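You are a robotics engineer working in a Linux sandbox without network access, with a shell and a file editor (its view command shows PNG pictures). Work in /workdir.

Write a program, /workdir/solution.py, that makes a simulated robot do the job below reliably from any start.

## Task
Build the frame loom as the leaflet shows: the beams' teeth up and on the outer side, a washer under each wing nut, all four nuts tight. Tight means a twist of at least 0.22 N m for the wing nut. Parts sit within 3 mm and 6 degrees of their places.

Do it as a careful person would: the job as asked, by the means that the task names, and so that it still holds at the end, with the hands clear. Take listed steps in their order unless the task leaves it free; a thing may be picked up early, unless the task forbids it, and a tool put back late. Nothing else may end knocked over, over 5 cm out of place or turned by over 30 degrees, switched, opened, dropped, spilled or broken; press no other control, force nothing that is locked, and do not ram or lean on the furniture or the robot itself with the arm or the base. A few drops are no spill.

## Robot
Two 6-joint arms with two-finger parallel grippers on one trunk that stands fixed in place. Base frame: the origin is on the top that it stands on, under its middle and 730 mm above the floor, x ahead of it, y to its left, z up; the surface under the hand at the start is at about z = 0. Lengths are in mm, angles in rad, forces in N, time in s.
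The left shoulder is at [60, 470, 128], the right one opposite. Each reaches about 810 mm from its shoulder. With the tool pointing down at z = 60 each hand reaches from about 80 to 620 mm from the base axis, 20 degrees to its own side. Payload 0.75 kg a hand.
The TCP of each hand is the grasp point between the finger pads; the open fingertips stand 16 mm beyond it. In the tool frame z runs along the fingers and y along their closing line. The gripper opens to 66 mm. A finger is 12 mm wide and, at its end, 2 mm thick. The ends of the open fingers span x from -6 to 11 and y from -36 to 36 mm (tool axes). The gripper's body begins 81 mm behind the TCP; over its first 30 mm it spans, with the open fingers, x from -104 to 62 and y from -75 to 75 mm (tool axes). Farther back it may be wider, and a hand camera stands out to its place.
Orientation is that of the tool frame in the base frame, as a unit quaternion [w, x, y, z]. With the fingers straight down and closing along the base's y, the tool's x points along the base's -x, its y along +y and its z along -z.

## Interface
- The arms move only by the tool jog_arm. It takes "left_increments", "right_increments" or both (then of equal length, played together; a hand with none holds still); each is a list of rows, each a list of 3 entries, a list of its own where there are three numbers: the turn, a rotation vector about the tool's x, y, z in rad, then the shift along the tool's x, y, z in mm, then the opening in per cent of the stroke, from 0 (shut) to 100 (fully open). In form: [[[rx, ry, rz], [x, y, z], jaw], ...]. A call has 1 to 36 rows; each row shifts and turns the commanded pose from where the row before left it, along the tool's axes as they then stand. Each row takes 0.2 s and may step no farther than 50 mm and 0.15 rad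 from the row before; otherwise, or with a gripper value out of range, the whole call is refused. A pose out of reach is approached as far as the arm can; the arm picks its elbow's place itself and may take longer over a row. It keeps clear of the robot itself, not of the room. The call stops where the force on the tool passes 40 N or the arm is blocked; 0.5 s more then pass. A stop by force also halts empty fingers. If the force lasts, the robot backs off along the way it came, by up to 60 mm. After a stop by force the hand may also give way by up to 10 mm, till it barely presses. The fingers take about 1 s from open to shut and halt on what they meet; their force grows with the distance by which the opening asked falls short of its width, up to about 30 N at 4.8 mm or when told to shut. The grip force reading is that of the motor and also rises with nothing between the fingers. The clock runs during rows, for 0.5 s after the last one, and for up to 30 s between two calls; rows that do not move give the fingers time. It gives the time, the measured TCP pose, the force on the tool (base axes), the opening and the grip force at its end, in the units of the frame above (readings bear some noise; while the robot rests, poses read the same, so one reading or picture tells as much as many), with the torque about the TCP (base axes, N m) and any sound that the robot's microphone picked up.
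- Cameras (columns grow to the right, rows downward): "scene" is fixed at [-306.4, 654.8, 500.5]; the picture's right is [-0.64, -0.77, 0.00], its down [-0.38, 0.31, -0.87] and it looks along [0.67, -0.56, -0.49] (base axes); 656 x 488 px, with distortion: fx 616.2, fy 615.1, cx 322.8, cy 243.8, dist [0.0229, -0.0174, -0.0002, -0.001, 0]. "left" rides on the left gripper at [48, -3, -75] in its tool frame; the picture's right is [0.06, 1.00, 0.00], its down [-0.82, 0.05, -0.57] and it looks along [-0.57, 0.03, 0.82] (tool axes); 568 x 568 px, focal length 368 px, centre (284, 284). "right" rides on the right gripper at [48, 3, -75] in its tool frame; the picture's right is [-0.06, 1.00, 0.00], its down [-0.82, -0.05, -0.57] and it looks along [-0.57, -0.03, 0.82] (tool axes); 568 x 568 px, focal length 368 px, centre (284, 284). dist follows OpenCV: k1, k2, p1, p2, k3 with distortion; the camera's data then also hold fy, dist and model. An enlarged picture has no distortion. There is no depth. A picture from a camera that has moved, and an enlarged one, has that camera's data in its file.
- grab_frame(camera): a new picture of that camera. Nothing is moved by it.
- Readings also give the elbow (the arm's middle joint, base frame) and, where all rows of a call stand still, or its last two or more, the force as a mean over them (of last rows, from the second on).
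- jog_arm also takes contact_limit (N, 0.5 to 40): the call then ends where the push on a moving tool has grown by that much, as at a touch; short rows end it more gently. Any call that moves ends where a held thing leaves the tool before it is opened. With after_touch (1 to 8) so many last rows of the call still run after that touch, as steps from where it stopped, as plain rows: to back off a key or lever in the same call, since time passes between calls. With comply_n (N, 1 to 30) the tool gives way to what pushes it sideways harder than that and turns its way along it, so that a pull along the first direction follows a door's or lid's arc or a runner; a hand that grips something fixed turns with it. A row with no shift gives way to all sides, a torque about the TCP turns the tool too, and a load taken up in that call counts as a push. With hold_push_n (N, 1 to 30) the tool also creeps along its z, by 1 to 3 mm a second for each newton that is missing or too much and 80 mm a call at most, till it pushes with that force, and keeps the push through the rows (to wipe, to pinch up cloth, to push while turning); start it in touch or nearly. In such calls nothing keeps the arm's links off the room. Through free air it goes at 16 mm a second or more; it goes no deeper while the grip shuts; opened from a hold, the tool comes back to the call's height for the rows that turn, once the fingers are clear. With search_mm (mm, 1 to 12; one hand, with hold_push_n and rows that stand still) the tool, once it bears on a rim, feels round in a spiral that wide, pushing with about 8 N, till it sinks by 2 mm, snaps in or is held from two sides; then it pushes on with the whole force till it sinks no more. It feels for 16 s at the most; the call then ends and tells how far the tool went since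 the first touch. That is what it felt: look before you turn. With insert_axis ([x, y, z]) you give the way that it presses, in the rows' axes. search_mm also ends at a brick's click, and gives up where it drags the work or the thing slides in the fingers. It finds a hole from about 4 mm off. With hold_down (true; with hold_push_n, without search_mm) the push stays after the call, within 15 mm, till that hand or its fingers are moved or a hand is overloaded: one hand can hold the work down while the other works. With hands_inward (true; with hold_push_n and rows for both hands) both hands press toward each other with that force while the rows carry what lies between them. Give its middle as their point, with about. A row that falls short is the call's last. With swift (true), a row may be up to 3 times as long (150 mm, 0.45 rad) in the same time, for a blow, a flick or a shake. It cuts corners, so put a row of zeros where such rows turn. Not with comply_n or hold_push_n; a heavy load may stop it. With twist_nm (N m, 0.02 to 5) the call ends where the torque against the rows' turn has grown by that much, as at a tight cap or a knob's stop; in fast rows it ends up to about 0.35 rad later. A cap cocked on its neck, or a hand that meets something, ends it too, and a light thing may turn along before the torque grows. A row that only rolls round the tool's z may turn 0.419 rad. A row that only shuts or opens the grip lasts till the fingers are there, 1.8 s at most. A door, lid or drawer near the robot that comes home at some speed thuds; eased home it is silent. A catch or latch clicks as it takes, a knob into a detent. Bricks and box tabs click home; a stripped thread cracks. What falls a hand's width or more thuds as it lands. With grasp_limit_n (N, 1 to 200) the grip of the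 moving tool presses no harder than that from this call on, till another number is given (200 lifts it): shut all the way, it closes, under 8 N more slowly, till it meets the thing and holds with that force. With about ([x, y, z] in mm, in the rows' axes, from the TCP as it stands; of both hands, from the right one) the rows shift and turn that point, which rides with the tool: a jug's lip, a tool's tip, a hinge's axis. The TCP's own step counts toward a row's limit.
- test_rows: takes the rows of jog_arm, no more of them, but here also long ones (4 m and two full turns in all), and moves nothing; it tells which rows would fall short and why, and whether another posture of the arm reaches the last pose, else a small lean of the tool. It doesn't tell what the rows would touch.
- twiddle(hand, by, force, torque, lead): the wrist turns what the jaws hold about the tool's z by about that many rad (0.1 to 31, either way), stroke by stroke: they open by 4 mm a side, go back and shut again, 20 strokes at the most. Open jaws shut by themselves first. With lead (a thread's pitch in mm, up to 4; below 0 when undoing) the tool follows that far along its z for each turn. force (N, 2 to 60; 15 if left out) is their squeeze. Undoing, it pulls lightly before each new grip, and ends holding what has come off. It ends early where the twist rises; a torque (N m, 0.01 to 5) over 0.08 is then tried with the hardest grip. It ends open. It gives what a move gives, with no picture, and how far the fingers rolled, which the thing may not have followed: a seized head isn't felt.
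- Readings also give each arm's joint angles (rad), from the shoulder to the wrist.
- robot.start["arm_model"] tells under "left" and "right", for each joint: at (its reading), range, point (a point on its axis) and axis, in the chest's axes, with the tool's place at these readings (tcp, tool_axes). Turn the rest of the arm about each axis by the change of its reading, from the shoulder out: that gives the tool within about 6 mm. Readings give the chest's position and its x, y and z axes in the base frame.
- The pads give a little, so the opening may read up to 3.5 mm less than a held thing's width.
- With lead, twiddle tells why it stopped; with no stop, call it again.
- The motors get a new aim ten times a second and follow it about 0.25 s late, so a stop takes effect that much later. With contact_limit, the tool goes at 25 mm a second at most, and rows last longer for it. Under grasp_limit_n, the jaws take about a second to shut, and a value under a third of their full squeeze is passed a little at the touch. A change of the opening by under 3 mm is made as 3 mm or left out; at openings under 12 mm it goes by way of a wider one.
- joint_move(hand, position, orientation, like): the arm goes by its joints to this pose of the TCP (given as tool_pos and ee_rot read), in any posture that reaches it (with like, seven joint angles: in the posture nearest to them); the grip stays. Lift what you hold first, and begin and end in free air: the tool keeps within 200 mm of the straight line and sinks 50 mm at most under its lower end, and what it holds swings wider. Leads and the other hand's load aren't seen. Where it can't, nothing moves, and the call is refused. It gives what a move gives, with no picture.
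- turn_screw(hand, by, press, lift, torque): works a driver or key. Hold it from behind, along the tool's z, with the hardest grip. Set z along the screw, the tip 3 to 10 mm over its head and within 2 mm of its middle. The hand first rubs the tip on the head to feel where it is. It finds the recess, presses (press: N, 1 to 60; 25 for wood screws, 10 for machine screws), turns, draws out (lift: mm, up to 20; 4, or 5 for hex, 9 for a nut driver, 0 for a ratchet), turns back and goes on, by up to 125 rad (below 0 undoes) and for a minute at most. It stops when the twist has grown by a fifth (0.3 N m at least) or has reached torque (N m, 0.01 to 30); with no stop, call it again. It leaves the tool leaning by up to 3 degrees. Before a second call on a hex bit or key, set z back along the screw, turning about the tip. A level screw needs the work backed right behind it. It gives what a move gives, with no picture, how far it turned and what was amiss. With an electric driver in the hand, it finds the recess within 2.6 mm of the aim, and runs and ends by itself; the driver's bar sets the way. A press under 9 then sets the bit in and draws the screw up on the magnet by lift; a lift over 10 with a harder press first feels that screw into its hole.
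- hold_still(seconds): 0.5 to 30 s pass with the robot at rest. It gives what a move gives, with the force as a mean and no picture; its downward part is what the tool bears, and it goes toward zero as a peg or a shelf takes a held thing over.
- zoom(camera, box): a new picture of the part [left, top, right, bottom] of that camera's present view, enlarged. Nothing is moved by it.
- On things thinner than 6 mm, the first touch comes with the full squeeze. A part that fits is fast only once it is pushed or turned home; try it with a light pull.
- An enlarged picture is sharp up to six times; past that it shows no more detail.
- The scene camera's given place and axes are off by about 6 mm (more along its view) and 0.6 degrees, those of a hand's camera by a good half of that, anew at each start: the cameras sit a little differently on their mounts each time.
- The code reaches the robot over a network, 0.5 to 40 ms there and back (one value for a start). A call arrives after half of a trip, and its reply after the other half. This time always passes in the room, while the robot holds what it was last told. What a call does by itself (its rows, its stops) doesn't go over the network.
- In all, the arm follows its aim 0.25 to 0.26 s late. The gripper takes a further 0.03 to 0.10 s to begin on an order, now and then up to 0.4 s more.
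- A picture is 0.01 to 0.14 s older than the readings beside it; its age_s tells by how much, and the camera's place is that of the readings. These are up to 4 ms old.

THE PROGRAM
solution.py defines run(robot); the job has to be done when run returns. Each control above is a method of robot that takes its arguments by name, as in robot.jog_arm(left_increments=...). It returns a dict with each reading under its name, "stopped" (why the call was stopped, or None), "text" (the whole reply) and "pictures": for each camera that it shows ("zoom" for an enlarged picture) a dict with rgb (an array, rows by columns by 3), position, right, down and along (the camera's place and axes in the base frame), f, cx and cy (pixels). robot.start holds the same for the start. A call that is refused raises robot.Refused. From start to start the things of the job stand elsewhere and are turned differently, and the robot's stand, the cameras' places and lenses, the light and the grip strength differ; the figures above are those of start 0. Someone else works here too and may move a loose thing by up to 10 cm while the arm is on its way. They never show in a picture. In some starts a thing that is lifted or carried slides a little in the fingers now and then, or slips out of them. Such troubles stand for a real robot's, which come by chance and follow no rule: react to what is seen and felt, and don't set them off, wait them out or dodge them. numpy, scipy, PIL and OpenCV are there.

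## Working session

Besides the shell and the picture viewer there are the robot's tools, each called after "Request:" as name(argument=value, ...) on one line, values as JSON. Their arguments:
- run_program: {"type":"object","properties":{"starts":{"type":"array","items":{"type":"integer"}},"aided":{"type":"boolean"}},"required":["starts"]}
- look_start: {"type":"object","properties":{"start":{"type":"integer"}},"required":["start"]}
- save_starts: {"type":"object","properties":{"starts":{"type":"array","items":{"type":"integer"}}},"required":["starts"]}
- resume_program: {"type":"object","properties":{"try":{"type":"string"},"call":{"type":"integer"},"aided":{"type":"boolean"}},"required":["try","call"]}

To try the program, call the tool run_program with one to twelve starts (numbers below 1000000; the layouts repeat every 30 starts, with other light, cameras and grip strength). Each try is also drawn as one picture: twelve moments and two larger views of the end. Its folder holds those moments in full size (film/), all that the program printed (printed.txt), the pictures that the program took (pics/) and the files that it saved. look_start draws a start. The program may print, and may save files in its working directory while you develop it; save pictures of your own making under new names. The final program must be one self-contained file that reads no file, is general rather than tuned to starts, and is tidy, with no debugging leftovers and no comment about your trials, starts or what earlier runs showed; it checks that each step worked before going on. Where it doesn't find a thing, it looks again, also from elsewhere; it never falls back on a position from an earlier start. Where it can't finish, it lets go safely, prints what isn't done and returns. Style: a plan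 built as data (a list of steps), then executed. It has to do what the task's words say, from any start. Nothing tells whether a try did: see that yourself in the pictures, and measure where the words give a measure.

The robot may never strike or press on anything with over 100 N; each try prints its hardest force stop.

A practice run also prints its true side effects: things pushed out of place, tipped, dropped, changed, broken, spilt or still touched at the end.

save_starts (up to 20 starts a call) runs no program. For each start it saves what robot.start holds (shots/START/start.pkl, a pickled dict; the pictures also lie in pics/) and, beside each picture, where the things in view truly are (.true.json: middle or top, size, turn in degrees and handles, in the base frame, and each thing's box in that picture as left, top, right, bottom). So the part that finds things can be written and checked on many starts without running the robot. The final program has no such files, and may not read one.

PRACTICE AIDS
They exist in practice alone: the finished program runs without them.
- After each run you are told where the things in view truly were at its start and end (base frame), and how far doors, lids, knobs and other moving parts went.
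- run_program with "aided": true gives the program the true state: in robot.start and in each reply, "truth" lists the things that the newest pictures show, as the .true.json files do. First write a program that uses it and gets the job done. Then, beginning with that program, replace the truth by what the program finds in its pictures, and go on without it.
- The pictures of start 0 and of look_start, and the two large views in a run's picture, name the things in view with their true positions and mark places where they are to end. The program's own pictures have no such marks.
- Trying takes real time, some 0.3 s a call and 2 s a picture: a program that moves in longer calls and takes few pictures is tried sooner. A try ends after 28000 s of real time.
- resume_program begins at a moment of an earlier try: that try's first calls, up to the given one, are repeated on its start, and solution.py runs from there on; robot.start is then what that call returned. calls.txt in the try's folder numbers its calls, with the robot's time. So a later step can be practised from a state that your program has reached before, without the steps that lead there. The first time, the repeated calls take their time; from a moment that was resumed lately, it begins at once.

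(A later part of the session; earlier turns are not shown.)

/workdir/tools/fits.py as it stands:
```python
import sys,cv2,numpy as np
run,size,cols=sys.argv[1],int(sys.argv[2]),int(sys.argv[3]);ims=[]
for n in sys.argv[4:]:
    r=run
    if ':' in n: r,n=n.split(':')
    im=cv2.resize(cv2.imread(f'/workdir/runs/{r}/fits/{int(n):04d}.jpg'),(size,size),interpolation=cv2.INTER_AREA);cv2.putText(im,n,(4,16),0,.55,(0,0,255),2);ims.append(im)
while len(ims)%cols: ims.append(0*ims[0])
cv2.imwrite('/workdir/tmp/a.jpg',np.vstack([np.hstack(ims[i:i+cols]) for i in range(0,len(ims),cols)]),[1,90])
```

Request:
run_program(starts=[9,18,27,28,29,1,3,12,20,13], aided=true)

```text
start 9: the program ran to its end; ended at 764 s after 644 calls; force stops 0; side effects: none; picture: runs/028_start9/film.png
truly, at the start (base frame, mm): loom frame middle [404.0, 103.0, 23.0], turned -93.0 degrees; warp beam middle [379.0, 294.0, 12.0], turned -92.0 degrees; warp beam middle [407.0, 374.0, 12.0], turned -88.0 degrees; washer middle [296.0, -119.0, 17.0], turned 87.0 degrees; washer middle [340.0, -121.0, 17.0], turned 87.0 degrees; washer middle [384.0, -123.0, 17.0], turned 87.0 degrees; washer middle [428.0, -126.0, 17.0], turned 87.0 degrees; heddle block middle [166.0, 201.0, 20.0], turned 33.0 degrees; heddle block middle [193.0, 37.0, 20.0], turned -93.0 degrees; heddle bar middle [392.0, 486.0, 12.0], turned -96.0 degrees; lease stick middle [243.0, 198.0, 5.0], turned 2.0 degrees; wing nut middle [264.0, 93.0, 6.0], turned 9.0 degrees; wing nut middle [194.0, -88.0, 7.0], turned -17.0 degrees; wing nut middle [532.0, -190.0, 7.0], turned -7.0 degrees; parts board middle [361.0, -154.0, 8.0], turned -93.0 degrees; leaflet middle [632.0, 87.0, 133.0], turned -91.0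 degrees
truly, at the end (base frame, mm): loom frame middle [381.0, 258.0, 23.0], turned -94.0 degrees; warp beam middle [391.0, 387.0, 32.0], turned 85.0 degrees; warp beam middle [371.0, 128.0, 32.0], turned -95.0 degrees; washer middle [296.0, -119.0, 17.0], turned 87.0 degrees; washer middle [340.0, -121.0, 17.0], turned 87.0 degrees; washer middle [384.0, -123.0, 17.0], turned 87.0 degrees; washer middle [428.0, -126.0, 17.0], turned 87.0 degrees; heddle block middle [464.0, 226.0, 40.0], turned 86.0 degrees; heddle block middle [294.0, 239.0, 40.0], turned 85.0 degrees; heddle bar middle [378.0, 233.0, 52.0], turned 85.0 degrees; lease stick middle [386.0, 318.0, 25.0], turned 85.0 degrees; wing nut middle [195.0, 111.0, 7.0], turned -23.0 degrees; wing nut middle [392.0, -197.0, 15.0], turned -69.0 degrees; wing nut middle [194.0, -88.0, 7.0], turned -17.0 degrees; wing nut middle [532.0, -190.0, 7.0], turned -7.0 degrees; kit box left lid wing middle [259.0, -546.0, 2.0], turned to 0.0 degrees (shut 90.0, open 0.0)
truly, parts that move: kit box left lid wing turns from 90 (shut) to 0 (open) degrees: 0 at the start, 0 to 0 on the way, 0 at the end; kit box lid turns from 90 (shut) to 0 (open) degrees: 0 at the start, 0 to 0 on the way, 0 at the end; kit box lid flap turns from 90 (shut) to 0 (open) degrees: 0 at the start, 0 to 0 on the way, 0 at the end
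second warp beam: chaos
second warp beam: stopped in row 4 (left hand): the held thing left the tool; the commanded pose is now the measured one
heddle block 1: chaos
heddle block 1: chaos
heddle block 1: chaos
heddle block 2: the heddle block is not where it was
heddle bar: chaos
heddle bar: the heddle bar is not where it was

start 18: the program ran to its end; ended at 694 s after 561 calls; force stops 0; side effects: none; picture: runs/028_start18/film.png
truly, at the start (base frame, mm): loom frame middle [397.0, 94.0, 23.0], turned -98.0 degrees; warp beam middle [343.0, 337.0, 12.0], turned -97.0 degrees; warp beam middle [490.0, 397.0, 12.0], turned 179.0 degrees; washer middle [277.0, -125.0, 17.0], turned 84.0 degrees; washer middle [321.0, -130.0, 17.0], turned 84.0 degrees; washer middle [365.0, -135.0, 17.0], turned 84.0 degrees; washer middle [409.0, -139.0, 17.0], turned 84.0 degrees; heddle block middle [163.0, -26.0, 20.0], turned -22.0 degrees; heddle block middle [228.0, 25.0, 20.0], turned -176.0 degrees; heddle bar middle [313.0, 472.0, 12.0], turned 75.0 degrees; lease stick middle [205.0, 189.0, 5.0], turned -4.0 degrees; wing nut middle [571.0, -198.0, 7.0], turned -62.0 degrees; wing nut middle [197.0, 93.0, 16.0], turned -140.0 degrees; wing nut middle [447.0, -288.0, 7.0], turned -35.0 degrees; wing nut middle [529.0, -274.0, 7.0], turned -30.0 degrees; parts board middle [339.0, -164.0, 8.0], turned -96.0 degrees
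truly, at the end (base frame, mm): loom frame middle [364.0, 249.0, 23.0], turned -87.0 degrees; warp beam middle [357.0, 380.0, 32.0], turned 93.0 degrees; warp beam middle [371.0, 120.0, 32.0], turned -87.0 degrees; washer middle [277.0, -125.0, 17.0], turned 84.0 degrees; washer middle [321.0, -130.0, 17.0], turned 84.0 degrees; washer middle [365.0, -135.0, 17.0], turned 84.0 degrees; washer middle [409.0, -139.0, 17.0], turned 84.0 degrees; heddle block middle [451.0, 229.0, 40.0], turned -87.0 degrees; heddle block middle [281.0, 219.0, 40.0], turned -87.0 degrees; heddle bar middle [366.0, 224.0, 52.0], turned -87.0 degrees; lease stick middle [361.0, 309.0, 25.0], turned 93.0 degrees; wing nut middle [571.0, -198.0, 7.0], turned -62.0 degrees; wing nut middle [204.0, 76.0, 9.0], turned 133.0 degrees; wing nut middle [447.0, -288.0, 7.0], turned -35.0 degrees; wing nut middle [529.0, -274.0, 7.0], turned -30.0 degrees; kit box left lid wing middle [259.0, -546.0, 2.0], turned to 0.0 degrees (shut 90.0, open 0.0)
truly, parts that move: kit box lid flap turns from 90 (shut) to 0 (open) degrees: 0 at the start, 0 to 0 on the way, 0 at the end; kit box left lid wing turns from 90 (shut) to 0 (open) degrees: 0 at the start, 0 to 0 on the way, 0 at the end
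second warp beam: chaos
heddle block 2: chaos
heddle block 2: chaos
heddle bar: chaos
heddle bar: chaos
heddle bar: the heddle bar does not lie as it seemed to
heddle bar: chaos

start 27: the program ran to its end; ended at 666 s after 556 calls; force stops 0; side effects: none; picture: runs/028_start27/film.png
truly, at the start (base frame, mm): loom frame middle [405.0, 107.0, 23.0], turned -93.0 degrees; warp beam middle [382.0, 308.0, 12.0], turned -87.0 degrees; warp beam middle [417.0, 385.0, 12.0], turned -90.0 degrees; washer middle [352.0, -124.0, 17.0], turned 82.0 degrees; washer middle [395.0, -129.0, 17.0], turned 82.0 degrees; washer middle [439.0, -135.0, 17.0], turned 82.0 degrees; washer middle [482.0, -141.0, 17.0], turned 82.0 degrees; heddle block middle [206.0, 43.0, 20.0], turned 151.0 degrees; heddle block middle [269.0, -185.0, 20.0], turned -4.0 degrees; heddle bar middle [397.0, 479.0, 12.0], turned 68.0 degrees; lease stick middle [123.0, 131.0, 5.0], turned 110.0 degrees; wing nut middle [143.0, -99.0, 7.0], turned 27.0 degrees; wing nut middle [204.0, -24.0, 7.0], turned -51.0 degrees; wing nut middle [420.0, -268.0, 7.0], turned 178.0 degrees; wing nut middle [283.0, -87.0, 7.0], turned 158.0 degrees; parts board middle [413.0, -164.0, 8.0], turned -98.0 degrees
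truly, at the end (base frame, mm): loom frame middle [342.0, 216.0, 23.0], turned -94.0 degrees; warp beam middle [350.0, 346.0, 32.0], turned 86.0 degrees; warp beam middle [334.0, 87.0, 32.0], turned -94.0 degrees; washer middle [352.0, -124.0, 17.0], turned 82.0 degrees; washer middle [395.0, -129.0, 17.0], turned 82.0 degrees; washer middle [439.0, -135.0, 17.0], turned 82.0 degrees; washer middle [482.0, -141.0, 17.0], turned 82.0 degrees; heddle block middle [425.0, 186.0, 40.0], turned 86.0 degrees; heddle block middle [256.0, 197.0, 40.0], turned -94.0 degrees; heddle bar middle [339.0, 192.0, 52.0], turned 86.0 degrees; lease stick middle [345.0, 276.0, 25.0], turned 86.0 degrees; wing nut middle [143.0, -99.0, 7.0], turned 27.0 degrees; wing nut middle [204.0, -24.0, 7.0], turned -51.0 degrees; wing nut middle [420.0, -268.0, 7.0], turned 178.0 degrees; wing nut middle [283.0, -87.0, 7.0], turned 158.0 degrees; kit box left lid wing middle [259.0, -546.0, 2.0], turned to 0.0 degrees (shut 90.0, open 0.0)
truly, parts that move: kit box left lid wing turns from 90 (shut) to 0 (open) degrees: 0 at the start, 0 to 0 on the way, 0 at the end; kit box lid flap turns from 90 (shut) to 0 (open) degrees: 0 at the start, 0 to 0 on the way, 0 at the end
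first warp beam: chaos
frame within reach: chaos
second warp beam: the warp beam is not where it was
lease stick: chaos
heddle block 1: chaos
heddle block 1: chaos
heddle block 1: chaos

start 28: the program ran to its end; ended at 613 s after 479 calls; force stops 0; side effects: none; picture: runs/028_start28/film.png
truly, at the start (base frame, mm): loom frame middle [401.0, 101.0, 23.0], turned -95.0 degrees; warp beam middle [359.0, 303.0, 12.0], turned -91.0 degrees; warp beam middle [525.0, 375.0, 12.0], turned -81.0 degrees; washer middle [331.0, -137.0, 17.0], turned 94.0 degrees; washer middle [375.0, -135.0, 17.0], turned 94.0 degrees; washer middle [419.0, -132.0, 17.0], turned 94.0 degrees; washer middle [463.0, -129.0, 17.0], turned 94.0 degrees; heddle block middle [166.0, -24.0, 20.0], turned 33.0 degrees; heddle block middle [273.0, -280.0, 20.0], turned 83.0 degrees; heddle bar middle [362.0, 455.0, 12.0], turned -79.0 degrees; lease stick middle [173.0, 162.0, 5.0], turned 84.0 degrees; wing nut middle [306.0, -183.0, 7.0], turned -153.0 degrees; wing nut middle [177.0, -121.0, 7.0], turned -141.0 degrees; wing nut middle [524.0, -205.0, 7.0], turned -101.0 degrees; wing nut middle [205.0, -238.0, 7.0], turned 58.0 degrees; parts board middle [399.0, -165.0, 8.0], turned -86.0 degrees
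truly, at the end (base frame, mm): loom frame middle [315.0, 181.0, 23.0], turned -95.0 degrees; warp beam middle [325.0, 311.0, 32.0], turned 85.0 degrees; warp beam middle [305.0, 52.0, 32.0], turned -95.0 degrees; washer middle [332.0, -138.0, 17.0], turned 91.0 degrees; washer middle [375.0, -135.0, 17.0], turned 94.0 degrees; washer middle [419.0, -132.0, 17.0], turned 94.0 degrees; washer middle [463.0, -129.0, 17.0], turned 94.0 degrees; heddle block middle [229.0, 163.0, 40.0], turned 85.0 degrees; heddle block middle [398.0, 149.0, 40.0], turned -95.0 degrees; heddle bar middle [313.0, 156.0, 52.0], turned -95.0 degrees; lease stick middle [321.0, 241.0, 25.0], turned 85.0 degrees; wing nut middle [306.0, -183.0, 7.0], turned -153.0 degrees; wing nut middle [177.0, -121.0, 7.0], turned -141.0 degrees; wing nut middle [524.0, -205.0, 7.0], turned -101.0 degrees; wing nut middle [205.0, -238.0, 7.0], turned 58.0 degrees; kit box left lid wing middle [260.0, -546.0, 2.0], turned to 0.0 degrees (shut 90.0, open 0.0)
truly, parts that move: kit box lid flap turns from 90 (shut) to 0 (open) degrees: 0 at the start, 0 to 0 on the way, 0 at the end; kit box left lid wing turns from 90 (shut) to 0 (open) degrees: 0 at the start, 0 to 0 on the way, 0 at the end
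first warp beam: chaos
first warp beam: chaos
frame within reach: chaos
heddle block 2: chaos
heddle block 2: chaos
heddle block 2: chaos
heddle bar: stopped in row 1 (left hand): the held thing left the tool; the commanded pose is now the measured one
heddle bar: chaos

start 29: the program ran to its end; ended at 1067 s after 638 calls; force stops 0; side effects: none; picture: runs/028_start29/film.png
truly, at the start (base frame, mm): loom frame middle [382.0, 93.0, 23.0], turned -95.0 degrees; warp beam middle [390.0, 290.0, 12.0], turned -88.0 degrees; warp beam middle [378.0, 483.0, 12.0], turned -84.0 degrees; washer middle [296.0, -143.0, 17.0], turned 101.0 degrees; washer middle [339.0, -134.0, 17.0], turned 101.0 degrees; washer middle [382.0, -125.0, 17.0], turned 101.0 degrees; washer middle [425.0, -117.0, 17.0], turned 101.0 degrees; heddle block middle [89.0, 57.0, 20.0], turned 166.0 degrees; heddle block middle [184.0, -157.0, 20.0], turned -61.0 degrees; heddle bar middle [390.0, 355.0, 12.0], turned 95.0 degrees; lease stick middle [130.0, 182.0, 5.0], turned -107.0 degrees; wing nut middle [223.0, 57.0, 7.0], turned 135.0 degrees; wing nut middle [438.0, -284.0, 7.0], turned 72.0 degrees; wing nut middle [573.0, -179.0, 7.0], turned 18.0 degrees; wing nut middle [232.0, -18.0, 7.0], turned -107.0 degrees; parts board middle [367.0, -161.0, 8.0], turned -79.0 degrees
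truly, at the end (base frame, mm): loom frame middle [362.0, 219.0, 23.0], turned -95.0 degrees; warp beam middle [373.0, 349.0, 32.0], turned 85.0 degrees; warp beam middle [356.0, 107.0, 35.0], turned 76.0 degrees; washer middle [296.0, -143.0, 17.0], turned 101.0 degrees; washer middle [339.0, -134.0, 17.0], turned 101.0 degrees; washer middle [382.0, -125.0, 17.0], turned 101.0 degrees; washer middle [425.0, -117.0, 17.0], turned 101.0 degrees; heddle block middle [89.0, 57.0, 20.0], turned 166.0 degrees; heddle block middle [184.0, -157.0, 20.0], turned -61.0 degrees; heddle bar middle [345.0, 434.0, 12.0], turned 95.0 degrees; lease stick middle [130.0, 182.0, 5.0], turned -107.0 degrees; wing nut middle [223.0, 57.0, 7.0], turned 135.0 degrees; wing nut middle [438.0, -284.0, 7.0], turned 72.0 degrees; wing nut middle [573.0, -179.0, 7.0], turned 18.0 degrees; wing nut middle [232.0, -18.0, 7.0], turned -107.0 degrees; kit box left lid wing middle [260.0, -546.0, 2.0], turned to 0.0 degrees (shut 90.0, open 0.0)
truly, parts that move: kit box left lid wing turns from 90 (shut) to 0 (open) degrees: 0 at the start, 0 to 0 on the way, 0 at the end; kit box lid flap turns from 90 (shut) to 0 (open) degrees: 0 at the start, 0 to 0 on the way, 0 at the end
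second warp beam: chaos
second warp beam: the warp beam is not where it was
second warp beam: the warp beam is not where it was
second warp beam: the warp beam is not where it was
second warp beam: the warp beam is not where it was
second warp beam: the warp beam is not where it was
second warp beam: the warp beam is not where it was
second warp beam: the warp beam is not where it was
second warp beam: the warp beam is not where it was
second warp beam: the warp beam is not where it was
second warp beam: the warp beam is not where it was
second warp beam: the warp beam is not where it was
FAILED second warp beam

start 1: the program ran to its end; ended at 1343 s after 905 calls; force stops 1, the hardest at 44 N; side effects: none; picture: runs/028_start1/film.png
truly, at the start (base frame, mm): loom frame middle [372.0, 112.0, 23.0], turned -94.0 degrees; warp beam middle [399.0, 312.0, 12.0], turned -87.0 degrees; warp beam middle [502.0, 377.0, 12.0], turned 83.0 degrees; washer middle [344.0, -128.0, 17.0], turned 90.0 degrees; washer middle [388.0, -128.0, 17.0], turned 90.0 degrees; washer middle [432.0, -128.0, 17.0], turned 90.0 degrees; washer middle [476.0, -128.0, 17.0], turned 90.0 degrees; heddle block middle [202.0, -67.0, 20.0], turned 84.0 degrees; heddle block middle [199.0, 16.0, 20.0], turned -13.0 degrees; heddle bar middle [358.0, 476.0, 12.0], turned 66.0 degrees; lease stick middle [122.0, 204.0, 5.0], turned 164.0 degrees; wing nut middle [296.0, -125.0, 7.0], turned -48.0 degrees; wing nut middle [389.0, -75.0, 7.0], turned 178.0 degrees; wing nut middle [254.0, -219.0, 7.0], turned 10.0 degrees; parts board middle [410.0, -160.0, 8.0], turned -90.0 degrees; leaflet middle [635.0, 98.0, 133.0], turned -91.0 degrees
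truly, at the end (base frame, mm): loom frame middle [339.0, 207.0, 23.0], turned -95.0 degrees; warp beam middle [351.0, 336.0, 32.0], turned 85.0 degrees; warp beam middle [328.0, 77.0, 32.0], turned -95.0 degrees; washer middle [344.0, -128.0, 17.0], turned 90.0 degrees; washer middle [388.0, -128.0, 17.0], turned 90.0 degrees; heddle block middle [421.0, 175.0, 40.0], turned 85.0 degrees; heddle block middle [252.0, 190.0, 40.0], turned 85.0 degrees; heddle bar middle [330.0, 137.0, 30.0], turned -95.0 degrees; lease stick middle [345.0, 266.0, 25.0], turned -95.0 degrees; wing nut middle [296.0, -125.0, 7.0], turned -48.0 degrees; wing nut middle [389.0, -75.0, 7.0], turned 178.0 degrees; kit box left lid wing middle [259.0, -546.0, 2.0], turned to 0.0 degrees (shut 90.0, open 0.0); kit box lid flap middle [370.0, -458.0, 2.0], turned to 0.0 degrees (shut 90.0, open 0.0); kit box lid middle [370.0, -549.0, 2.0], turned to 0.0 degrees (shut 90.0, open 0.0); kit box left back ear middle [249.0, -646.0, 2.0], turned to 0.0 degrees (shut 90.0, open 0.0); kit box back wall middle [370.0, -645.0, 2.0], turned to -0.0 degrees (shut 90.0, open 0.0)
truly, parts that move: kit box lid flap turns from 90 (shut) to 0 (open) degrees: 0 at the start, 0 to 0 on the way, 0 at the end; kit box lid turns from 90 (shut) to 0 (open) degrees: 0 at the start, 0 to 0 on the way, 0 at the end; kit box left lid wing turns from 90 (shut) to 0 (open) degrees: 0 at the start, 0 to 0 on the way, 0 at the end; kit box left back ear turns from 90 (shut) to 0 (open) degrees: 0 at the start, 0 to 0 on the way, 0 at the end; kit box back wall turns from 90 (shut) to 0 (open) degrees: -0 at the start, -0 to -0 on the way, -0 at the end
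first warp beam: chaos
second warp beam: chaos
second warp beam: the warp beam does not lie as it seemed to
second warp beam: the warp beam is not where it was
second warp beam: the warp beam is not where it was
second warp beam: the warp beam is not where it was
lease stick: stopped in row 3 (left hand): the force on the tool passed its limit at 44 N (the readings are from after the stop); the commanded pose is now the measured one
lease stick: the lease stick is not where it was
lease stick: chaos
lease stick: chaos
heddle block 2: chaos
heddle bar: chaos
heddle bar: the heddle bar is not where it was
heddle bar: the heddle bar is not where it was
heddle bar: the heddle bar is not where it was
heddle bar: the heddle bar is not where it was
heddle bar: the heddle bar is not where it was
heddle bar: the heddle bar is not where it was
heddle bar: the heddle bar is not where it was
heddle bar: the heddle bar is not where it was
heddle bar: the heddle bar is not where it was
heddle bar: the heddle bar is not where it was
heddle bar: the heddle bar is not where it was
FAILED heddle bar

start 3: the program ran to its end; ended at 467 s after 391 calls; force stops 0; side effects: none; picture: runs/028_start3/film.png
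truly, at the start (base frame, mm): loom frame middle [382.0, 146.0, 23.0], turned 91.0 degrees; warp beam middle [419.0, 359.0, 12.0], turned -93.0 degrees; warp beam middle [453.0, 432.0, 12.0], turned -88.0 degrees; washer middle [344.0, -78.0, 17.0], turned 90.0 degrees; washer middle [388.0, -78.0, 17.0], turned 90.0 degrees; washer middle [432.0, -78.0, 17.0], turned 90.0 degrees; washer middle [476.0, -78.0, 17.0], turned 90.0 degrees; heddle block middle [195.0, 66.0, 20.0], turned 38.0 degrees; heddle block middle [141.0, -48.0, 20.0], turned -164.0 degrees; heddle bar middle [366.0, 518.0, 12.0], turned 97.0 degrees; lease stick middle [172.0, 228.0, 5.0], turned 41.0 degrees; wing nut middle [285.0, -110.0, 7.0], turned 116.0 degrees; wing nut middle [239.0, -208.0, 7.0], turned 6.0 degrees; wing nut middle [533.0, -174.0, 7.0], turned -149.0 degrees; wing nut middle [290.0, -175.0, 7.0], turned 98.0 degrees; parts board middle [410.0, -110.0, 8.0], turned -90.0 degrees
truly, at the end (base frame, mm): loom frame middle [360.0, 232.0, 23.0], turned 91.0 degrees; warp beam middle [359.0, 362.0, 32.0], turned 91.0 degrees; warp beam middle [361.0, 102.0, 32.0], turned -89.0 degrees; washer middle [344.0, -78.0, 17.0], turned 90.0 degrees; washer middle [388.0, -78.0, 17.0], turned 90.0 degrees; washer middle [432.0, -78.0, 17.0], turned 90.0 degrees; washer middle [476.0, -78.0, 17.0], turned 90.0 degrees; heddle block middle [445.0, 258.0, 40.0], turned 91.0 degrees; heddle block middle [275.0, 256.0, 40.0], turned -89.0 degrees; heddle bar middle [359.0, 257.0, 52.0], turned 91.0 degrees; lease stick middle [361.0, 172.0, 25.0], turned -89.0 degrees; wing nut middle [285.0, -110.0, 7.0], turned 116.0 degrees; wing nut middle [239.0, -208.0, 7.0], turned 6.0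 degrees; wing nut middle [533.0, -174.0, 7.0], turned -149.0 degrees; wing nut middle [290.0, -175.0, 7.0], turned 98.0 degrees; kit box left lid wing middle [259.0, -496.0, 2.0], turned to 0.0 degrees (shut 90.0, open 0.0)
truly, parts that move: kit box left lid wing turns from 90 (shut) to 0 (open) degrees: 0 at the start, 0 to 0 on the way, 0 at the end; kit box lid flap turns from 90 (shut) to 0 (open) degrees: 0 at the start, 0 to 0 on the way, 0 at the end
first warp beam: the frame is not where it was
lease stick: the lease stick is not where it was
lease stick: chaos
heddle block 1: chaos

start 12: the program ran to its end; ended at 2931 s after 2003 calls; force stops 0; side effects: frame heddle on the floor; picture: runs/028_start12/film.png
truly, at the start (base frame, mm): loom frame middle [374.0, 100.0, 23.0], turned -94.0 degrees; warp beam middle [401.0, 311.0, 12.0], turned -92.0 degrees; warp beam middle [370.0, 376.0, 12.0], turned -92.0 degrees; washer middle [358.0, -116.0, 17.0], turned 92.0 degrees; washer middle [402.0, -114.0, 17.0], turned 92.0 degrees; washer middle [446.0, -113.0, 17.0], turned 92.0 degrees; washer middle [490.0, -112.0, 17.0], turned 92.0 degrees; heddle block middle [153.0, -4.0, 20.0], turned 31.0 degrees; heddle block middle [235.0, -208.0, 20.0], turned 98.0 degrees; heddle bar middle [304.0, 441.0, 12.0], turned -84.0 degrees; lease stick middle [192.0, 217.0, 5.0], turned 8.0 degrees; wing nut middle [175.0, -91.0, 7.0], turned -167.0 degrees; wing nut middle [357.0, -257.0, 7.0], turned 99.0 degrees; wing nut middle [523.0, -161.0, 7.0], turned -174.0 degrees; wing nut middle [186.0, -159.0, 7.0], turned 156.0 degrees; parts board middle [425.0, -146.0, 8.0], turned -88.0 degrees
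truly, at the end (base frame, mm): loom frame middle [338.0, 524.0, 23.0], turned -82.0 degrees; warp beam middle [320.0, 652.0, 32.0], turned 98.0 degrees; warp beam middle [356.0, 396.0, 32.0], turned -82.0 degrees; washer middle [358.0, -116.0, 17.0], turned 92.0 degrees; washer middle [402.0, -114.0, 17.0], turned 92.0 degrees; washer middle [446.0, -113.0, 17.0], turned 92.0 degrees; washer middle [490.0, -112.0, 17.0], turned 92.0 degrees; heddle block middle [258.0, 487.0, 40.0], turned 98.0 degrees; heddle block middle [426.0, 511.0, 40.0], turned 98.0 degrees; lease stick middle [330.0, 583.0, 25.0], turned 98.0 degrees; wing nut middle [175.0, -91.0, 7.0], turned -167.0 degrees; wing nut middle [357.0, -257.0, 7.0], turned 99.0 degrees; wing nut middle [523.0, -161.0, 7.0], turned -174.0 degrees; wing nut middle [186.0, -159.0, 7.0], turned 156.0 degrees; kit box left lid wing middle [259.0, -546.0, 2.0], turned to 0.0 degrees (shut 90.0, open 0.0); kit box lid flap middle [370.0, -458.0, 2.0], turned to 0.0 degrees (shut 90.0, open 0.0)
truly, parts that move: kit box lid flap turns from 90 (shut) to 0 (open) degrees: 0 at the start, 0 to 0 on the way, 0 at the end; kit box right lid wing turns from 90 (shut) to 0 (open) degrees: 0 at the start, 0 to 0 on the way, 0 at the end; kit box left lid wing turns from 90 (shut) to 0 (open) degrees: 0 at the start, 0 to 0 on the way, 0 at the end
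frame within reach: chaos
second warp beam: chaos
heddle block 1: chaos
heddle block 1: chaos
heddle block 1: the hand fell short in row 1 (row 1: the arm can't take that pose from this posture; short by 0.0 mm and 0.07 rad)
heddle block 1: the heddle block is not where it was
heddle block 1: the hand fell short in row 1 (row 1: the arm can't take that pose from this posture; short by 0.0 mm and 0.07 rad)
heddle block 1: the frame is not where it was
heddle block 1: chaos
heddle block 1: the heddle block is not where it was
heddle block 2: the heddle block is not where it was
heddle block 2: the frame is not where it was
heddle block 2: the heddle block is not where it was
heddle block 2: the heddle block is not where it was
heddle block 2: the frame is not where it was
heddle bar: no heddle bar can be taken
heddle bar: no heddle bar can be taken
heddle bar: no heddle bar can be taken
heddle bar: no heddle bar can be taken
heddle bar: no heddle bar can be taken
heddle bar: no heddle bar can be taken
heddle bar: no heddle bar can be taken
heddle bar: no heddle bar can be taken
heddle bar: no heddle bar can be taken
heddle bar: no heddle bar can be taken
heddle bar: no heddle bar can be taken
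heddle bar: no heddle bar can be taken
FAILED heddle bar

start 20: the program ran to its end; ended at 1943 s after 1261 calls; force stops 0; side effects: none; picture: runs/028_start20/film.png
truly, at the start (base frame, mm): loom frame middle [416.0, 133.0, 23.0], turned -92.0 degrees; warp beam middle [345.0, 480.0, 12.0], turned 83.0 degrees; warp beam middle [372.0, 367.0, 12.0], turned -88.0 degrees; washer middle [335.0, -72.0, 17.0], turned 81.0 degrees; washer middle [378.0, -80.0, 17.0], turned 81.0 degrees; washer middle [421.0, -87.0, 17.0], turned 81.0 degrees; washer middle [465.0, -94.0, 17.0], turned 81.0 degrees; heddle block middle [110.0, 54.0, 20.0], turned 142.0 degrees; heddle block middle [259.0, 10.0, 20.0], turned -146.0 degrees; heddle bar middle [412.0, 421.0, 12.0], turned -92.0 degrees; lease stick middle [157.0, 272.0, 5.0], turned 99.0 degrees; wing nut middle [192.0, -233.0, 7.0], turned -50.0 degrees; wing nut middle [237.0, -108.0, 7.0], turned 24.0 degrees; wing nut middle [197.0, -142.0, 7.0], turned -98.0 degrees; wing nut middle [438.0, -176.0, 15.0], turned -45.0 degrees; parts board middle [394.0, -115.0, 8.0], turned -99.0 degrees
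truly, at the end (base frame, mm): loom frame middle [375.0, 236.0, 23.0], turned -94.0 degrees; warp beam middle [383.0, 367.0, 32.0], turned 86.0 degrees; warp beam middle [399.0, 401.0, 9.0], turned -94.0 degrees; washer middle [335.0, -72.0, 17.0], turned 81.0 degrees; washer middle [378.0, -80.0, 17.0], turned 81.0 degrees; washer middle [421.0, -87.0, 17.0], turned 81.0 degrees; washer middle [465.0, -94.0, 17.0], turned 81.0 degrees; heddle block middle [110.0, 54.0, 20.0], turned 142.0 degrees; heddle block middle [259.0, 10.0, 20.0], turned -146.0 degrees; heddle bar middle [411.0, 428.0, 12.0], turned -95.0 degrees; lease stick middle [157.0, 272.0, 5.0], turned 99.0 degrees; wing nut middle [192.0, -233.0, 7.0], turned -50.0 degrees; wing nut middle [237.0, -108.0, 7.0], turned 24.0 degrees; wing nut middle [197.0, -142.0, 7.0], turned -98.0 degrees; wing nut middle [438.0, -176.0, 15.0], turned -45.0 degrees; kit box left lid wing middle [260.0, -546.0, 2.0], turned to 0.0 degrees (shut 90.0, open 0.0)
truly, parts that move: kit box lid flap turns from 90 (shut) to 0 (open) degrees: 0 at the start, 0 to 0 on the way, 0 at the end; kit box left lid wing turns from 90 (shut) to 0 (open) degrees: 0 at the start, 0 to 0 on the way, 0 at the end
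first warp beam: chaos
first warp beam: chaos
first warp beam: the warp beam is not where it was
first warp beam: the warp beam is not where it was
first warp beam: the warp beam is not where it was
first warp beam: the warp beam is not where it was
first warp beam: the warp beam is not where it was
first warp beam: the warp beam is not where it was
first warp beam: the warp beam is not where it was
second warp beam: no warp beam can be taken
second warp beam: no warp beam can be taken
second warp beam: the warp beam is not where it was
second warp beam: the warp beam is not where it was
second warp beam: the warp beam is not where it was
second warp beam: the warp beam is not where it was
second warp beam: the warp beam is not where it was
second warp beam: no warp beam can be taken
second warp beam: the warp beam is not where it was
second warp beam: the warp beam is not where it was
second warp beam: no warp beam can be taken
second warp beam: no warp beam can be taken
FAILED second warp beam

start 13: the program ran to its end; ended at 1060 s after 610 calls; force stops 0; side effects: none; picture: runs/028_start13/film.png
truly, at the start (base frame, mm): loom frame middle [363.0, 79.0, 23.0], turned -88.0 degrees; warp beam middle [330.0, 305.0, 12.0], turned 79.0 degrees; warp beam middle [390.0, 371.0, 12.0], turned -90.0 degrees; washer middle [344.0, -128.0, 17.0], turned 90.0 degrees; washer middle [388.0, -128.0, 17.0], turned 90.0 degrees; washer middle [432.0, -128.0, 17.0], turned 90.0 degrees; washer middle [476.0, -128.0, 17.0], turned 90.0 degrees; heddle block middle [257.0, -172.0, 20.0], turned -163.0 degrees; heddle block middle [328.0, -315.0, 20.0], turned -93.0 degrees; heddle bar middle [384.0, 431.0, 12.0], turned -94.0 degrees; lease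 stick middle [186.0, 86.0, 5.0], turned -19.0 degrees; wing nut middle [160.0, -10.0, 16.0], turned -92.0 degrees; wing nut middle [289.0, -238.0, 7.0], turned -35.0 degrees; wing nut middle [199.0, -59.0, 7.0], turned 22.0 degrees; wing nut middle [536.0, -183.0, 7.0], turned -18.0 degrees; parts board middle [410.0, -160.0, 8.0], turned -90.0 degrees
truly, at the end (base frame, mm): loom frame middle [363.0, 79.0, 23.0], turned -88.0 degrees; warp beam middle [359.0, 194.0, 35.0], turned -86.0 degrees; warp beam middle [390.0, 371.0, 12.0], turned -90.0 degrees; washer middle [344.0, -128.0, 17.0], turned 90.0 degrees; washer middle [388.0, -128.0, 17.0], turned 90.0 degrees; washer middle [432.0, -128.0, 17.0], turned 90.0 degrees; washer middle [476.0, -128.0, 17.0], turned 90.0 degrees; heddle block middle [257.0, -172.0, 20.0], turned -163.0 degrees; heddle block middle [328.0, -315.0, 20.0], turned -93.0 degrees; heddle bar middle [384.0, 431.0, 12.0], turned -94.0 degrees; lease stick middle [186.0, 86.0, 5.0], turned -19.0 degrees; wing nut middle [160.0, -10.0, 16.0], turned -92.0 degrees; wing nut middle [289.0, -238.0, 7.0], turned -35.0 degrees; wing nut middle [199.0, -59.0, 7.0], turned 22.0 degrees; wing nut middle [536.0, -183.0, 7.0], turned -18.0 degrees; kit box left lid wing middle [259.0, -546.0, 2.0], turned to 0.0 degrees (shut 90.0, open 0.0)
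truly, parts that move: kit box lid flap turns from 90 (shut) to 0 (open) degrees: 0 at the start, 0 to 0 on the way, 0 at the end; kit box left lid wing turns from 90 (shut) to 0 (open) degrees: 0 at the start, 0 to 0 on the way, 0 at the end
first warp beam: chaos
first warp beam: the warp beam is not where it was
first warp beam: the warp beam is not where it was
first warp beam: the warp beam is not where it was
first warp beam: the warp beam is not where it was
first warp beam: the warp beam is not where it was
first warp beam: the warp beam is not where it was
first warp beam: the warp beam is not where it was
first warp beam: the warp beam is not where it was
first warp beam: the warp beam is not where it was
first warp beam: the warp beam is not where it was
first warp beam: the warp beam is not where it was
FAILED first warp beam
```

```bash
cd /workdir; L(){ grep -v "creep\|travel\|ALIGN\|grip error\|opening\|in hand" runs/028_start$1/log.txt; }; echo == 12; L 12 | awk '/STEP heddle block 1/{p=1} p' | grep -v " fit " | head -24 | cut -c1-200; echo == 13; L 13 | grep -A9 CHAOS | cut -c1-200; echo == 29; L 29 | grep -A9 CHAOS | cut -c1-200
```

```text
== 12
237 t324 STEP heddle block 1
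248 t339 CHAOS heddle block (227.2 121.8 70.2|0.0 0.4 128.0)
249 t340 TROUBLE heddle block 1 chaos 
255 t345 doubt wing nut 0.72 0.61 0.77
255 t345 doubt wing nut 0.77 0.64 0.78
255 t345 found heddle block (244.7 118.3 29.6|34.0 107.5 107.1) 0.90 0.83 False [17.73 -4.20 29.51] TRUE off [-0.14 -0.70 0.49] tilt 90
255 t345 STAND heddle block left -36.00 16.19 grip 1 [260.16 140.43 29.48] -> (272.8 -1.2 2.8|15.8 -4.2 -29.8)
266 t360 CHAOS heddle block (274.0 72.1 94.4|-16.1 -94.5 -112.0)
267 t360 TROUBLE heddle block 1 chaos 
273 t366 doubt wing nut 0.57 0.57 1.00
273 t366 found heddle block (271.7 72.5 40.5|-16.0 -9.3 58.2) 0.83 0.77 True [-2.50 0.95 16.23] TRUE off [-2.50 0.43 -1.60] tilt 30
298 t403 TROUBLE heddle block 1 the hand fell short in row 1 (row 1: the arm can't take that pose from this posture; short by 0.0 mm and 0.07 rad) 
308 t416 found heddle block (274.3 78.5 45.4|41.3 -56.5 -96.0) 0.80 0.56 True [1.95 6.17 3.57] TRUE off [0.38 -0.74 -1.17] tilt 61
308 t416 TROUBLE heddle block 1 the heddle block is not where it was 
311 t420 STAND heddle block left 36.00 0.00 grip 1 [251.79 85.60 58.58] -> (270.0 -6.0 0.0|-0.0 -0.0 90.0)
332 t450 TROUBLE heddle block 1 the hand fell short in row 1 (row 1: the arm can't take that pose from this posture; short by 0.0 mm and 0.07 rad) 
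352 t472 TROUBLE heddle block 1 the frame is not where it was 
361 t478 CHAOS heddle block (212.8 216.4 6.9|16.4 -19.0 83.8)
362 t479 TROUBLE heddle block 1 chaos 
368 t486 doubt heddle bar 0.84 0.29 0.05
368 t486 found frame (363.9 332.8 -0.3|-0.1 -0.2 -113.9) 0.72 0.71 False [17.78 124.02 0.41] TRUE off [0.13 -0.90 -0.21] tilt 0
368 t486 found heddle block (208.2 206.3 5.3|10.4 -1.7 90.5) 0.75 0.68 True [-2.03 -4.16 -6.06] TRUE off [1.90 4.32 11.96] tilt 43
371 t490 found heddle bar (327.8 519.1 -0.1|0.9 0.1 89.5) 0.90 0.90 False [25.18 76.27 -0.07] TRUE off [0.05 -2.01 0.07] tilt 0
376 t497 TROUBLE heddle block 1 the heddle block is not where it was 
== 13
106 t159 CHAOS warp beam (359.8 203.0 60.3|-0.3 -0.1 91.2)
107 t160 TROUBLE first warp beam chaos 
113 t165 found warp beam (359.5 183.8 25.9|-18.1 -15.4 -87.5) 0.57 0.53 True [1.15 -20.46 25.31] TRUE off [-0.77 5.97 -1.60] tilt 90
116 t169 fit warp beam share 0.42 firm 0.42 211 [1.08 -1.06 -0.41 -2.87 -2.16 0.32]
118 t170 TROUBLE first warp beam the warp beam is not where it was 
124 t179 doubt wing nut 0.74 0.54 0.97
124 t179 found warp beam (359.1 186.0 27.4|-15.4 -11.3 -88.1) 0.59 0.56 True [-0.35 2.14 1.51] TRUE off [-0.62 4.66 -3.39] tilt 90
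127 t185 fit warp beam share 0.42 firm 0.42 214 [1.19 -3.79 -1.98 -8.36 -3.10 0.77]
129 t185 TROUBLE first warp beam the warp beam is not where it was 
135 t196 doubt wing nut 0.70 0.51 0.96
== 29
204 t282 CHAOS warp beam (355.7 94.4 64.3|0.0 0.2 -94.2)
205 t283 TROUBLE second warp beam chaos 
211 t290 doubt wing nut 0.72 0.64 0.81
211 t290 doubt wing nut 0.69 0.57 0.91
211 t290 doubt wing nut 0.66 0.52 0.81
211 t290 found warp beam (356.2 113.4 27.1|12.9 -13.8 85.5) 0.60 0.46 True [0.50 19.71 26.53] TRUE off [0.03 -3.02 -3.10] tilt 90
214 t295 fit warp beam share 0.43 firm 0.41 219 [0.46 2.86 -1.72 5.24 -0.67 -0.11]
216 t296 TROUBLE second warp beam the warp beam is not where it was 
222 t306 doubt wing nut 0.67 0.61 0.81
222 t306 doubt wing nut 0.78 0.53 0.93
```

```bash
cd /workdir; L(){ grep -v "creep" runs/028_start$1/log.txt; }; L 12 | awk '$1>=273 && $1<=362' | cut -c1-190; sed -n '274,352p' runs/028_start12/calls.txt | awk '{printf "%s ", $2}'
```

```text
273 t366 doubt wing nut 0.57 0.57 1.00
273 t366 found heddle block (271.7 72.5 40.5|-16.0 -9.3 58.2) 0.83 0.77 True [-2.50 0.95 16.23] TRUE off [-2.50 0.43 -1.60] tilt 30
273 t366 travel left (266.1 79.6 112.2|-83.1 148.1 -23.0) room 14.00 1
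276 t372 fit heddle block share 0.93 firm 0.91 303 [0.58 -0.22 1.33 -6.63 -10.04 -0.04]
281 t378 ALIGN 4.53 1.68
286 t385 ALIGN 2.88 2.27
291 t391 ALIGN 2.83 1.83
296 t397 ALIGN 2.79 4.56
296 t397 grip error (1.7 -3.8 -2.9|0.7 0.6 0.1)
297 t400 opening 22.40 20
298 t403 TROUBLE heddle block 1 the hand fell short in row 1 (row 1: the arm can't take that pose from this posture; short by 0.0 mm and 0.07 rad) 
301 t407 travel left (258.8 76.8 111.2|133.2 75.0 19.9) room 14.00 3
306 t415 fit heddle block share 0.50 firm 0.12 219 [-0.23 4.85 2.46 -0.07 3.38 12.90]
308 t416 found heddle block (274.3 78.5 45.4|41.3 -56.5 -96.0) 0.80 0.56 True [1.95 6.17 3.57] TRUE off [0.38 -0.74 -1.17] tilt 61
308 t416 TROUBLE heddle block 1 the heddle block is not where it was 
311 t420 STAND heddle block left 36.00 0.00 grip 1 [251.79 85.60 58.58] -> (270.0 -6.0 0.0|-0.0 -0.0 90.0)
311 t420 travel left (242.1 88.7 112.2|164.2 -25.4 53.4) room 14.00 3
315 t425 fit heddle block share 0.94 firm 0.89 387 [0.65 -0.60 0.34 -0.76 -2.12 -0.32]
320 t430 ALIGN 1.50 0.72
320 t430 grip error (0.5 1.4 -0.5|-0.4 -0.2 -0.1)
321 t431 opening 31.10 32
321 t431 travel left (266.6 -6.0 61.7|-0.0 152.7 0.0) room 14.00 3
327 t444 fit heddle block share 0.96 firm 0.90 376 [-0.30 -0.48 -0.39 -1.16 1.13 -0.37]
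327 t444 in hand (15.6 -0.5 37.0|-110.8 -111.0 26.8)
332 t450 TROUBLE heddle block 1 the hand fell short in row 1 (row 1: the arm can't take that pose from this posture; short by 0.0 mm and 0.07 rad) 
335 t454 travel left (271.5 -8.3 73.5|127.2 127.2 0.2) room 14.00 3
340 t459 fit heddle block share 0.89 firm 0.61 317 [-2.83 4.55 0.44 -0.21 0.37 -3.59]
345 t466 ALIGN 0.55 -0.68
345 t466 grip error (0.5 -0.1 0.7|0.0 0.1 -0.1)
346 t467 opening 18.90 20
346 t467 travel left (243.4 188.3 82.1|131.6 122.8 0.2) room 14.00 2
351 t472 fit heddle block share 0.81 firm 0.73 208 [-0.05 -1.22 -0.27 -3.48 0.10 -0.14]
351 t472 in hand (1.3 0.0 27.2|179.8 0.2 5.7)
352 t472 fit frame share 0.00 firm 0.03 0 [0.00 0.00 0.70 0.06 0.07 -0.00]
352 t472 fit frame share 0.00 firm 0.03 0 [0.00 0.00 0.70 0.06 0.07 -0.00]
352 t472 TROUBLE heddle block 1 the frame is not where it was 
354 t474 travel left (209.9 219.0 49.1|-129.0 -121.8 -4.0) room 14.00 1
358 t476 fit heddle block share 0.38 firm 0.32 93 [-0.25 -2.48 4.68 2.28 0.43 -0.77]
360 t476 fit heddle block share 0.98 firm 0.96 247 [0.01 -0.20 -0.00 -0.26 -0.06 -0.00]
360 t476 in hand (11.8 0.1 25.1|-165.9 -3.7 67.7)
361 t478 CHAOS heddle block (212.8 216.4 6.9|16.4 -19.0 83.8)
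362 t479 TROUBLE heddle block 1 chaos 
370.9 371.6 371.7 372.7 373.4 374.9 376.7 378.4 379.5 380.5 382.0 383.3 384.6 385.6 386.3 387.8 389.4 390.9 391.8 392.6 394.1 395.4 396.8 400.3 403.0 403.8 406.0 407.1 407.9 413.3 414.0 414.8 414.8 415.6 415.6 417.6 418.5 419.5 420.3 424.1 424.9 424.9 425.7 426.4 427.7 429.1 430.2 431.3 432.4 440.1 442.3 443.5 444.2 444.2 445.0 446.6 447.7 448.4 449.8 450.5 452.3 453.6 454.6 457.9 458.7 459.4 459.4 460.7 461.7 463.6 464.9 466.1 467.2 468.1 470.1 471.0 471.7 471.8 471.8 
```

```bash
cd /workdir; L(){ grep -v "creep\|travel\|ALIGN\|grip error\|opening\|in hand\|doubt wing" runs/028_start$1/log.txt; }; echo == 20; L 20 | awk '/CHAOS/{p=1} p' | grep -v "fit frame" | head -42 | cut -c1-190; echo == 1;  L 1 | awk '/STEP heddle bar/{p=1} p' | head -14 | cut -c1-190
```

```text
== 20
101 t158 CHAOS warp beam (406.8 306.4 67.3|0.1 0.3 137.3)
102 t159 TROUBLE first warp beam chaos 
108 t166 found warp beam (406.6 306.4 11.5|10.2 3.8 137.2) 0.99 0.97 True [-0.65 -0.11 11.29] TRUE off [3.71 -0.34 0.10] tilt 8
111 t170 fit warp beam share 0.95 firm 0.90 386 [0.33 -0.05 0.52 0.30 0.48 -0.02]
121 t180 fit warp beam share 0.89 firm 0.63 291 [0.25 0.18 -1.03 -0.08 -0.01 0.50]
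133 t191 CHAOS warp beam (415.4 264.3 63.1|0.5 0.0 87.5)
134 t192 TROUBLE first warp beam chaos 
140 t197 found warp beam (415.2 312.2 5.4|-12.3 -10.4 -93.7) 0.61 0.36 True [-0.51 48.26 4.77] TRUE off [3.46 -2.05 -7.55] tilt 162
143 t201 fit warp beam share 0.50 firm 0.09 216 [-1.28 1.04 0.52 3.77 -0.71 -0.07]
145 t202 TROUBLE first warp beam the warp beam is not where it was 
151 t208 found warp beam (415.1 312.4 4.1|-12.0 -11.4 -93.8) 0.61 0.36 True [-0.07 0.21 -1.32] TRUE off [3.67 -2.35 -6.22] tilt 162
154 t212 fit warp beam share 0.52 firm 0.10 223 [-0.90 0.36 1.24 2.82 -0.04 0.09]
156 t212 TROUBLE first warp beam the warp beam is not where it was 
189 t274 found wing nut (439.1 -170.4 14.9|93.7 -20.4 -48.2) 0.96 0.94 False [-1.28 3.23 -0.07] TRUE off [5.10 0.94 0.38] tilt 90
212 t307 found warp beam (439.8 312.6 -0.0|-0.0 -0.0 85.6) 0.85 0.47 False [24.65 0.14 -4.10] TRUE off [-20.79 0.44 -2.50] tilt 162
215 t310 fit warp beam share 0.25 firm 0.04 100 [2.54 -1.24 0.18 -0.00 -0.02 0.02]
217 t311 TROUBLE first warp beam the warp beam is not where it was 
245 t357 found warp beam (417.3 314.2 1.2|-13.2 13.2 84.3) 0.57 0.44 True [-22.45 1.60 1.21] TRUE off [1.52 -4.51 -3.21] tilt 162
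248 t361 fit warp beam share 0.42 firm 0.12 179 [-2.14 -2.67 3.26 -1.03 0.90 0.52]
250 t362 TROUBLE first warp beam the warp beam is not where it was 
286 t426 found wing nut (439.3 -170.6 15.0|85.7 -37.2 -35.0) 1.00 1.00 False [0.22 -0.22 0.01] TRUE off [5.16 0.89 0.27] tilt 90
308 t458 found warp beam (434.8 312.9 -0.0|-0.0 -0.0 85.7) 0.91 0.66 False [17.42 -1.30 -1.21] TRUE off [-15.75 0.14 -2.50] tilt 162
311 t462 fit warp beam share 0.24 firm 0.03 99 [-0.09 -1.14 0.01 0.00 -0.00 -0.01]
313 t463 TROUBLE first warp beam the warp beam is not where it was 
346 t524 found wing nut (439.8 -170.4 15.1|78.4 -46.8 -25.8) 0.96 0.94 False [0.49 0.20 0.10] TRUE off [4.80 0.55 -0.01] tilt 90
362 t549 found wing nut (440.7 -176.1 15.0|83.7 -44.4 -45.5) 0.81 0.81 False [0.89 -5.62 -0.01] TRUE off [4.87 4.92 0.18] tilt 90
368 t558 found warp beam (430.0 313.1 -0.0|-0.0 -0.0 85.7) 0.85 0.55 False [-4.74 0.24 -0.00] TRUE off [-11.01 -0.10 -2.50] tilt 162
371 t562 fit warp beam share 0.25 firm 0.04 102 [-5.75 -0.92 -0.48 0.01 0.07 -0.02]
373 t562 TROUBLE first warp beam the warp beam is not where it was 
412 t630 found wing nut (439.4 -170.4 15.0|93.4 -20.7 -48.3) 0.96 0.94 False [-1.31 5.66 -0.07] TRUE off [4.83 0.89 0.33] tilt 90
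434 t662 found warp beam (439.9 312.4 -0.0|-0.0 -0.0 85.7) 0.88 0.59 False [9.91 -0.66 0.00] TRUE off [-20.92 0.56 -2.50] tilt 162
437 t666 fit warp beam share 0.25 firm 0.04 100 [2.27 -1.47 0.16 0.00 -0.02 -0.00]
439 t667 TROUBLE first warp beam the warp beam is not where it was 
475 t731 found wing nut (439.1 -170.4 15.0|94.2 -20.3 -47.9) 0.92 0.87 False [-0.35 0.01 -0.00] TRUE off [5.14 0.93 0.43] tilt 90
491 t756 found wing nut (439.9 -174.9 15.0|90.4 -37.9 -39.8) 0.92 0.92 True [0.85 -4.52 -0.01] TRUE off [4.88 4.78 0.89] tilt 90
512 t793 doubt washer 0.57 0.57 0.88
544 t844 fit warp beam share 0.88 firm 0.70 369 [0.33 -0.21 0.19 -0.00 0.29 0.06]
554 t854 fit warp beam share 0.88 firm 0.64 297 [-0.23 0.05 -0.77 -0.00 0.10 -0.06]
576 t878 PECK warp beam (0, 0) 3.54 [0.20 -0.80 -0.30]
577 t881 HOME 0 0.50 [1.10 -0.70 2.10]
582 t884 fit warp beam share 0.90 firm 0.86 328 [-0.60 0.45 0.47 0.06 0.30 0.01]
582 t884 CONFIRM warp beam True (0.4 0.6 0.5|0.3 -0.0 0.0) 20.00
== 1
437 t566 STEP heddle bar
440 t571 fit heddle bar share 0.93 firm 0.93 249 [-0.39 -0.20 0.18 0.05 0.10 0.08]
448 t581 CHAOS heddle bar (331.4 161.7 80.9|-0.3 -0.3 84.8)
449 t582 TROUBLE heddle bar chaos 
458 t591 found heddle bar (328.2 122.9 26.7|2.0 5.2 86.3) 0.51 0.45 True [-3.42 -38.56 26.11] TRUE off [4.84 -0.27 -6.61] tilt 180
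461 t596 fit frame share 0.87 firm 0.86 196 [0.17 0.20 -0.45 0.18 -0.08 -0.01]
461 t596 fit heddle block share 0.78 firm 0.67 50 [-0.38 -0.44 -0.01 -0.01 0.05 0.10]
461 t596 CONFIRM heddle block True (0.5 -0.3 -0.0|-0.0 -0.0 0.1) 20.00
464 t599 fit frame share 0.77 firm 0.64 249 [0.04 0.26 0.13 0.02 0.07 0.01]
464 t599 fit heddle block share 0.77 firm 0.67 51 [-0.16 -0.02 -0.01 0.02 -0.02 0.59]
464 t599 CONFIRM heddle block True (-0.0 0.2 -0.0|-0.0 -0.0 0.6) 20.00
467 t606 fit heddle bar share 0.49 firm 0.47 123 [-0.09 0.15 -1.80 0.87 -8.12 0.19]
469 t607 TROUBLE heddle bar the heddle bar is not where it was 
472 t614 found heddle bar (328.2 122.7 26.3|3.5 3.5 86.7) 0.54 0.48 True [0.02 -0.15 -0.39] TRUE off [4.87 0.31 -6.23] tilt 180
```

```bash
cd /workdir; ls runs/028_start12/film | head -20 | tr '\n' ' '; ls runs/028_start12/pics | grep png | awk -F_ '$1>=295 && $1<=400' | tr '\n' ' '; python3 tools/fits.py 028_start12 330 4 276 306 315 327 340 351 352 358; cp tmp/a.jpg tmp/b.jpg;  python3 tools/fits.py 028_start1 450 2 440 467
```

```text
00_0s.png 01_78s.png 02_141s.png 03_291s.png 04_447s.png 05_759s.png 06_943s.png 07_1292s.png 08_1595s.png 09_2179s.png 10_2545s.png 11_2931s.png 309_left.png 312_zoom.png 344_zoom.png 346_left.png 354_zoom.png 366_zoom.png 380_zoom.png 392_zoom.png 393_zoom.png 399_zoom.png 400_zoom.png 
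```

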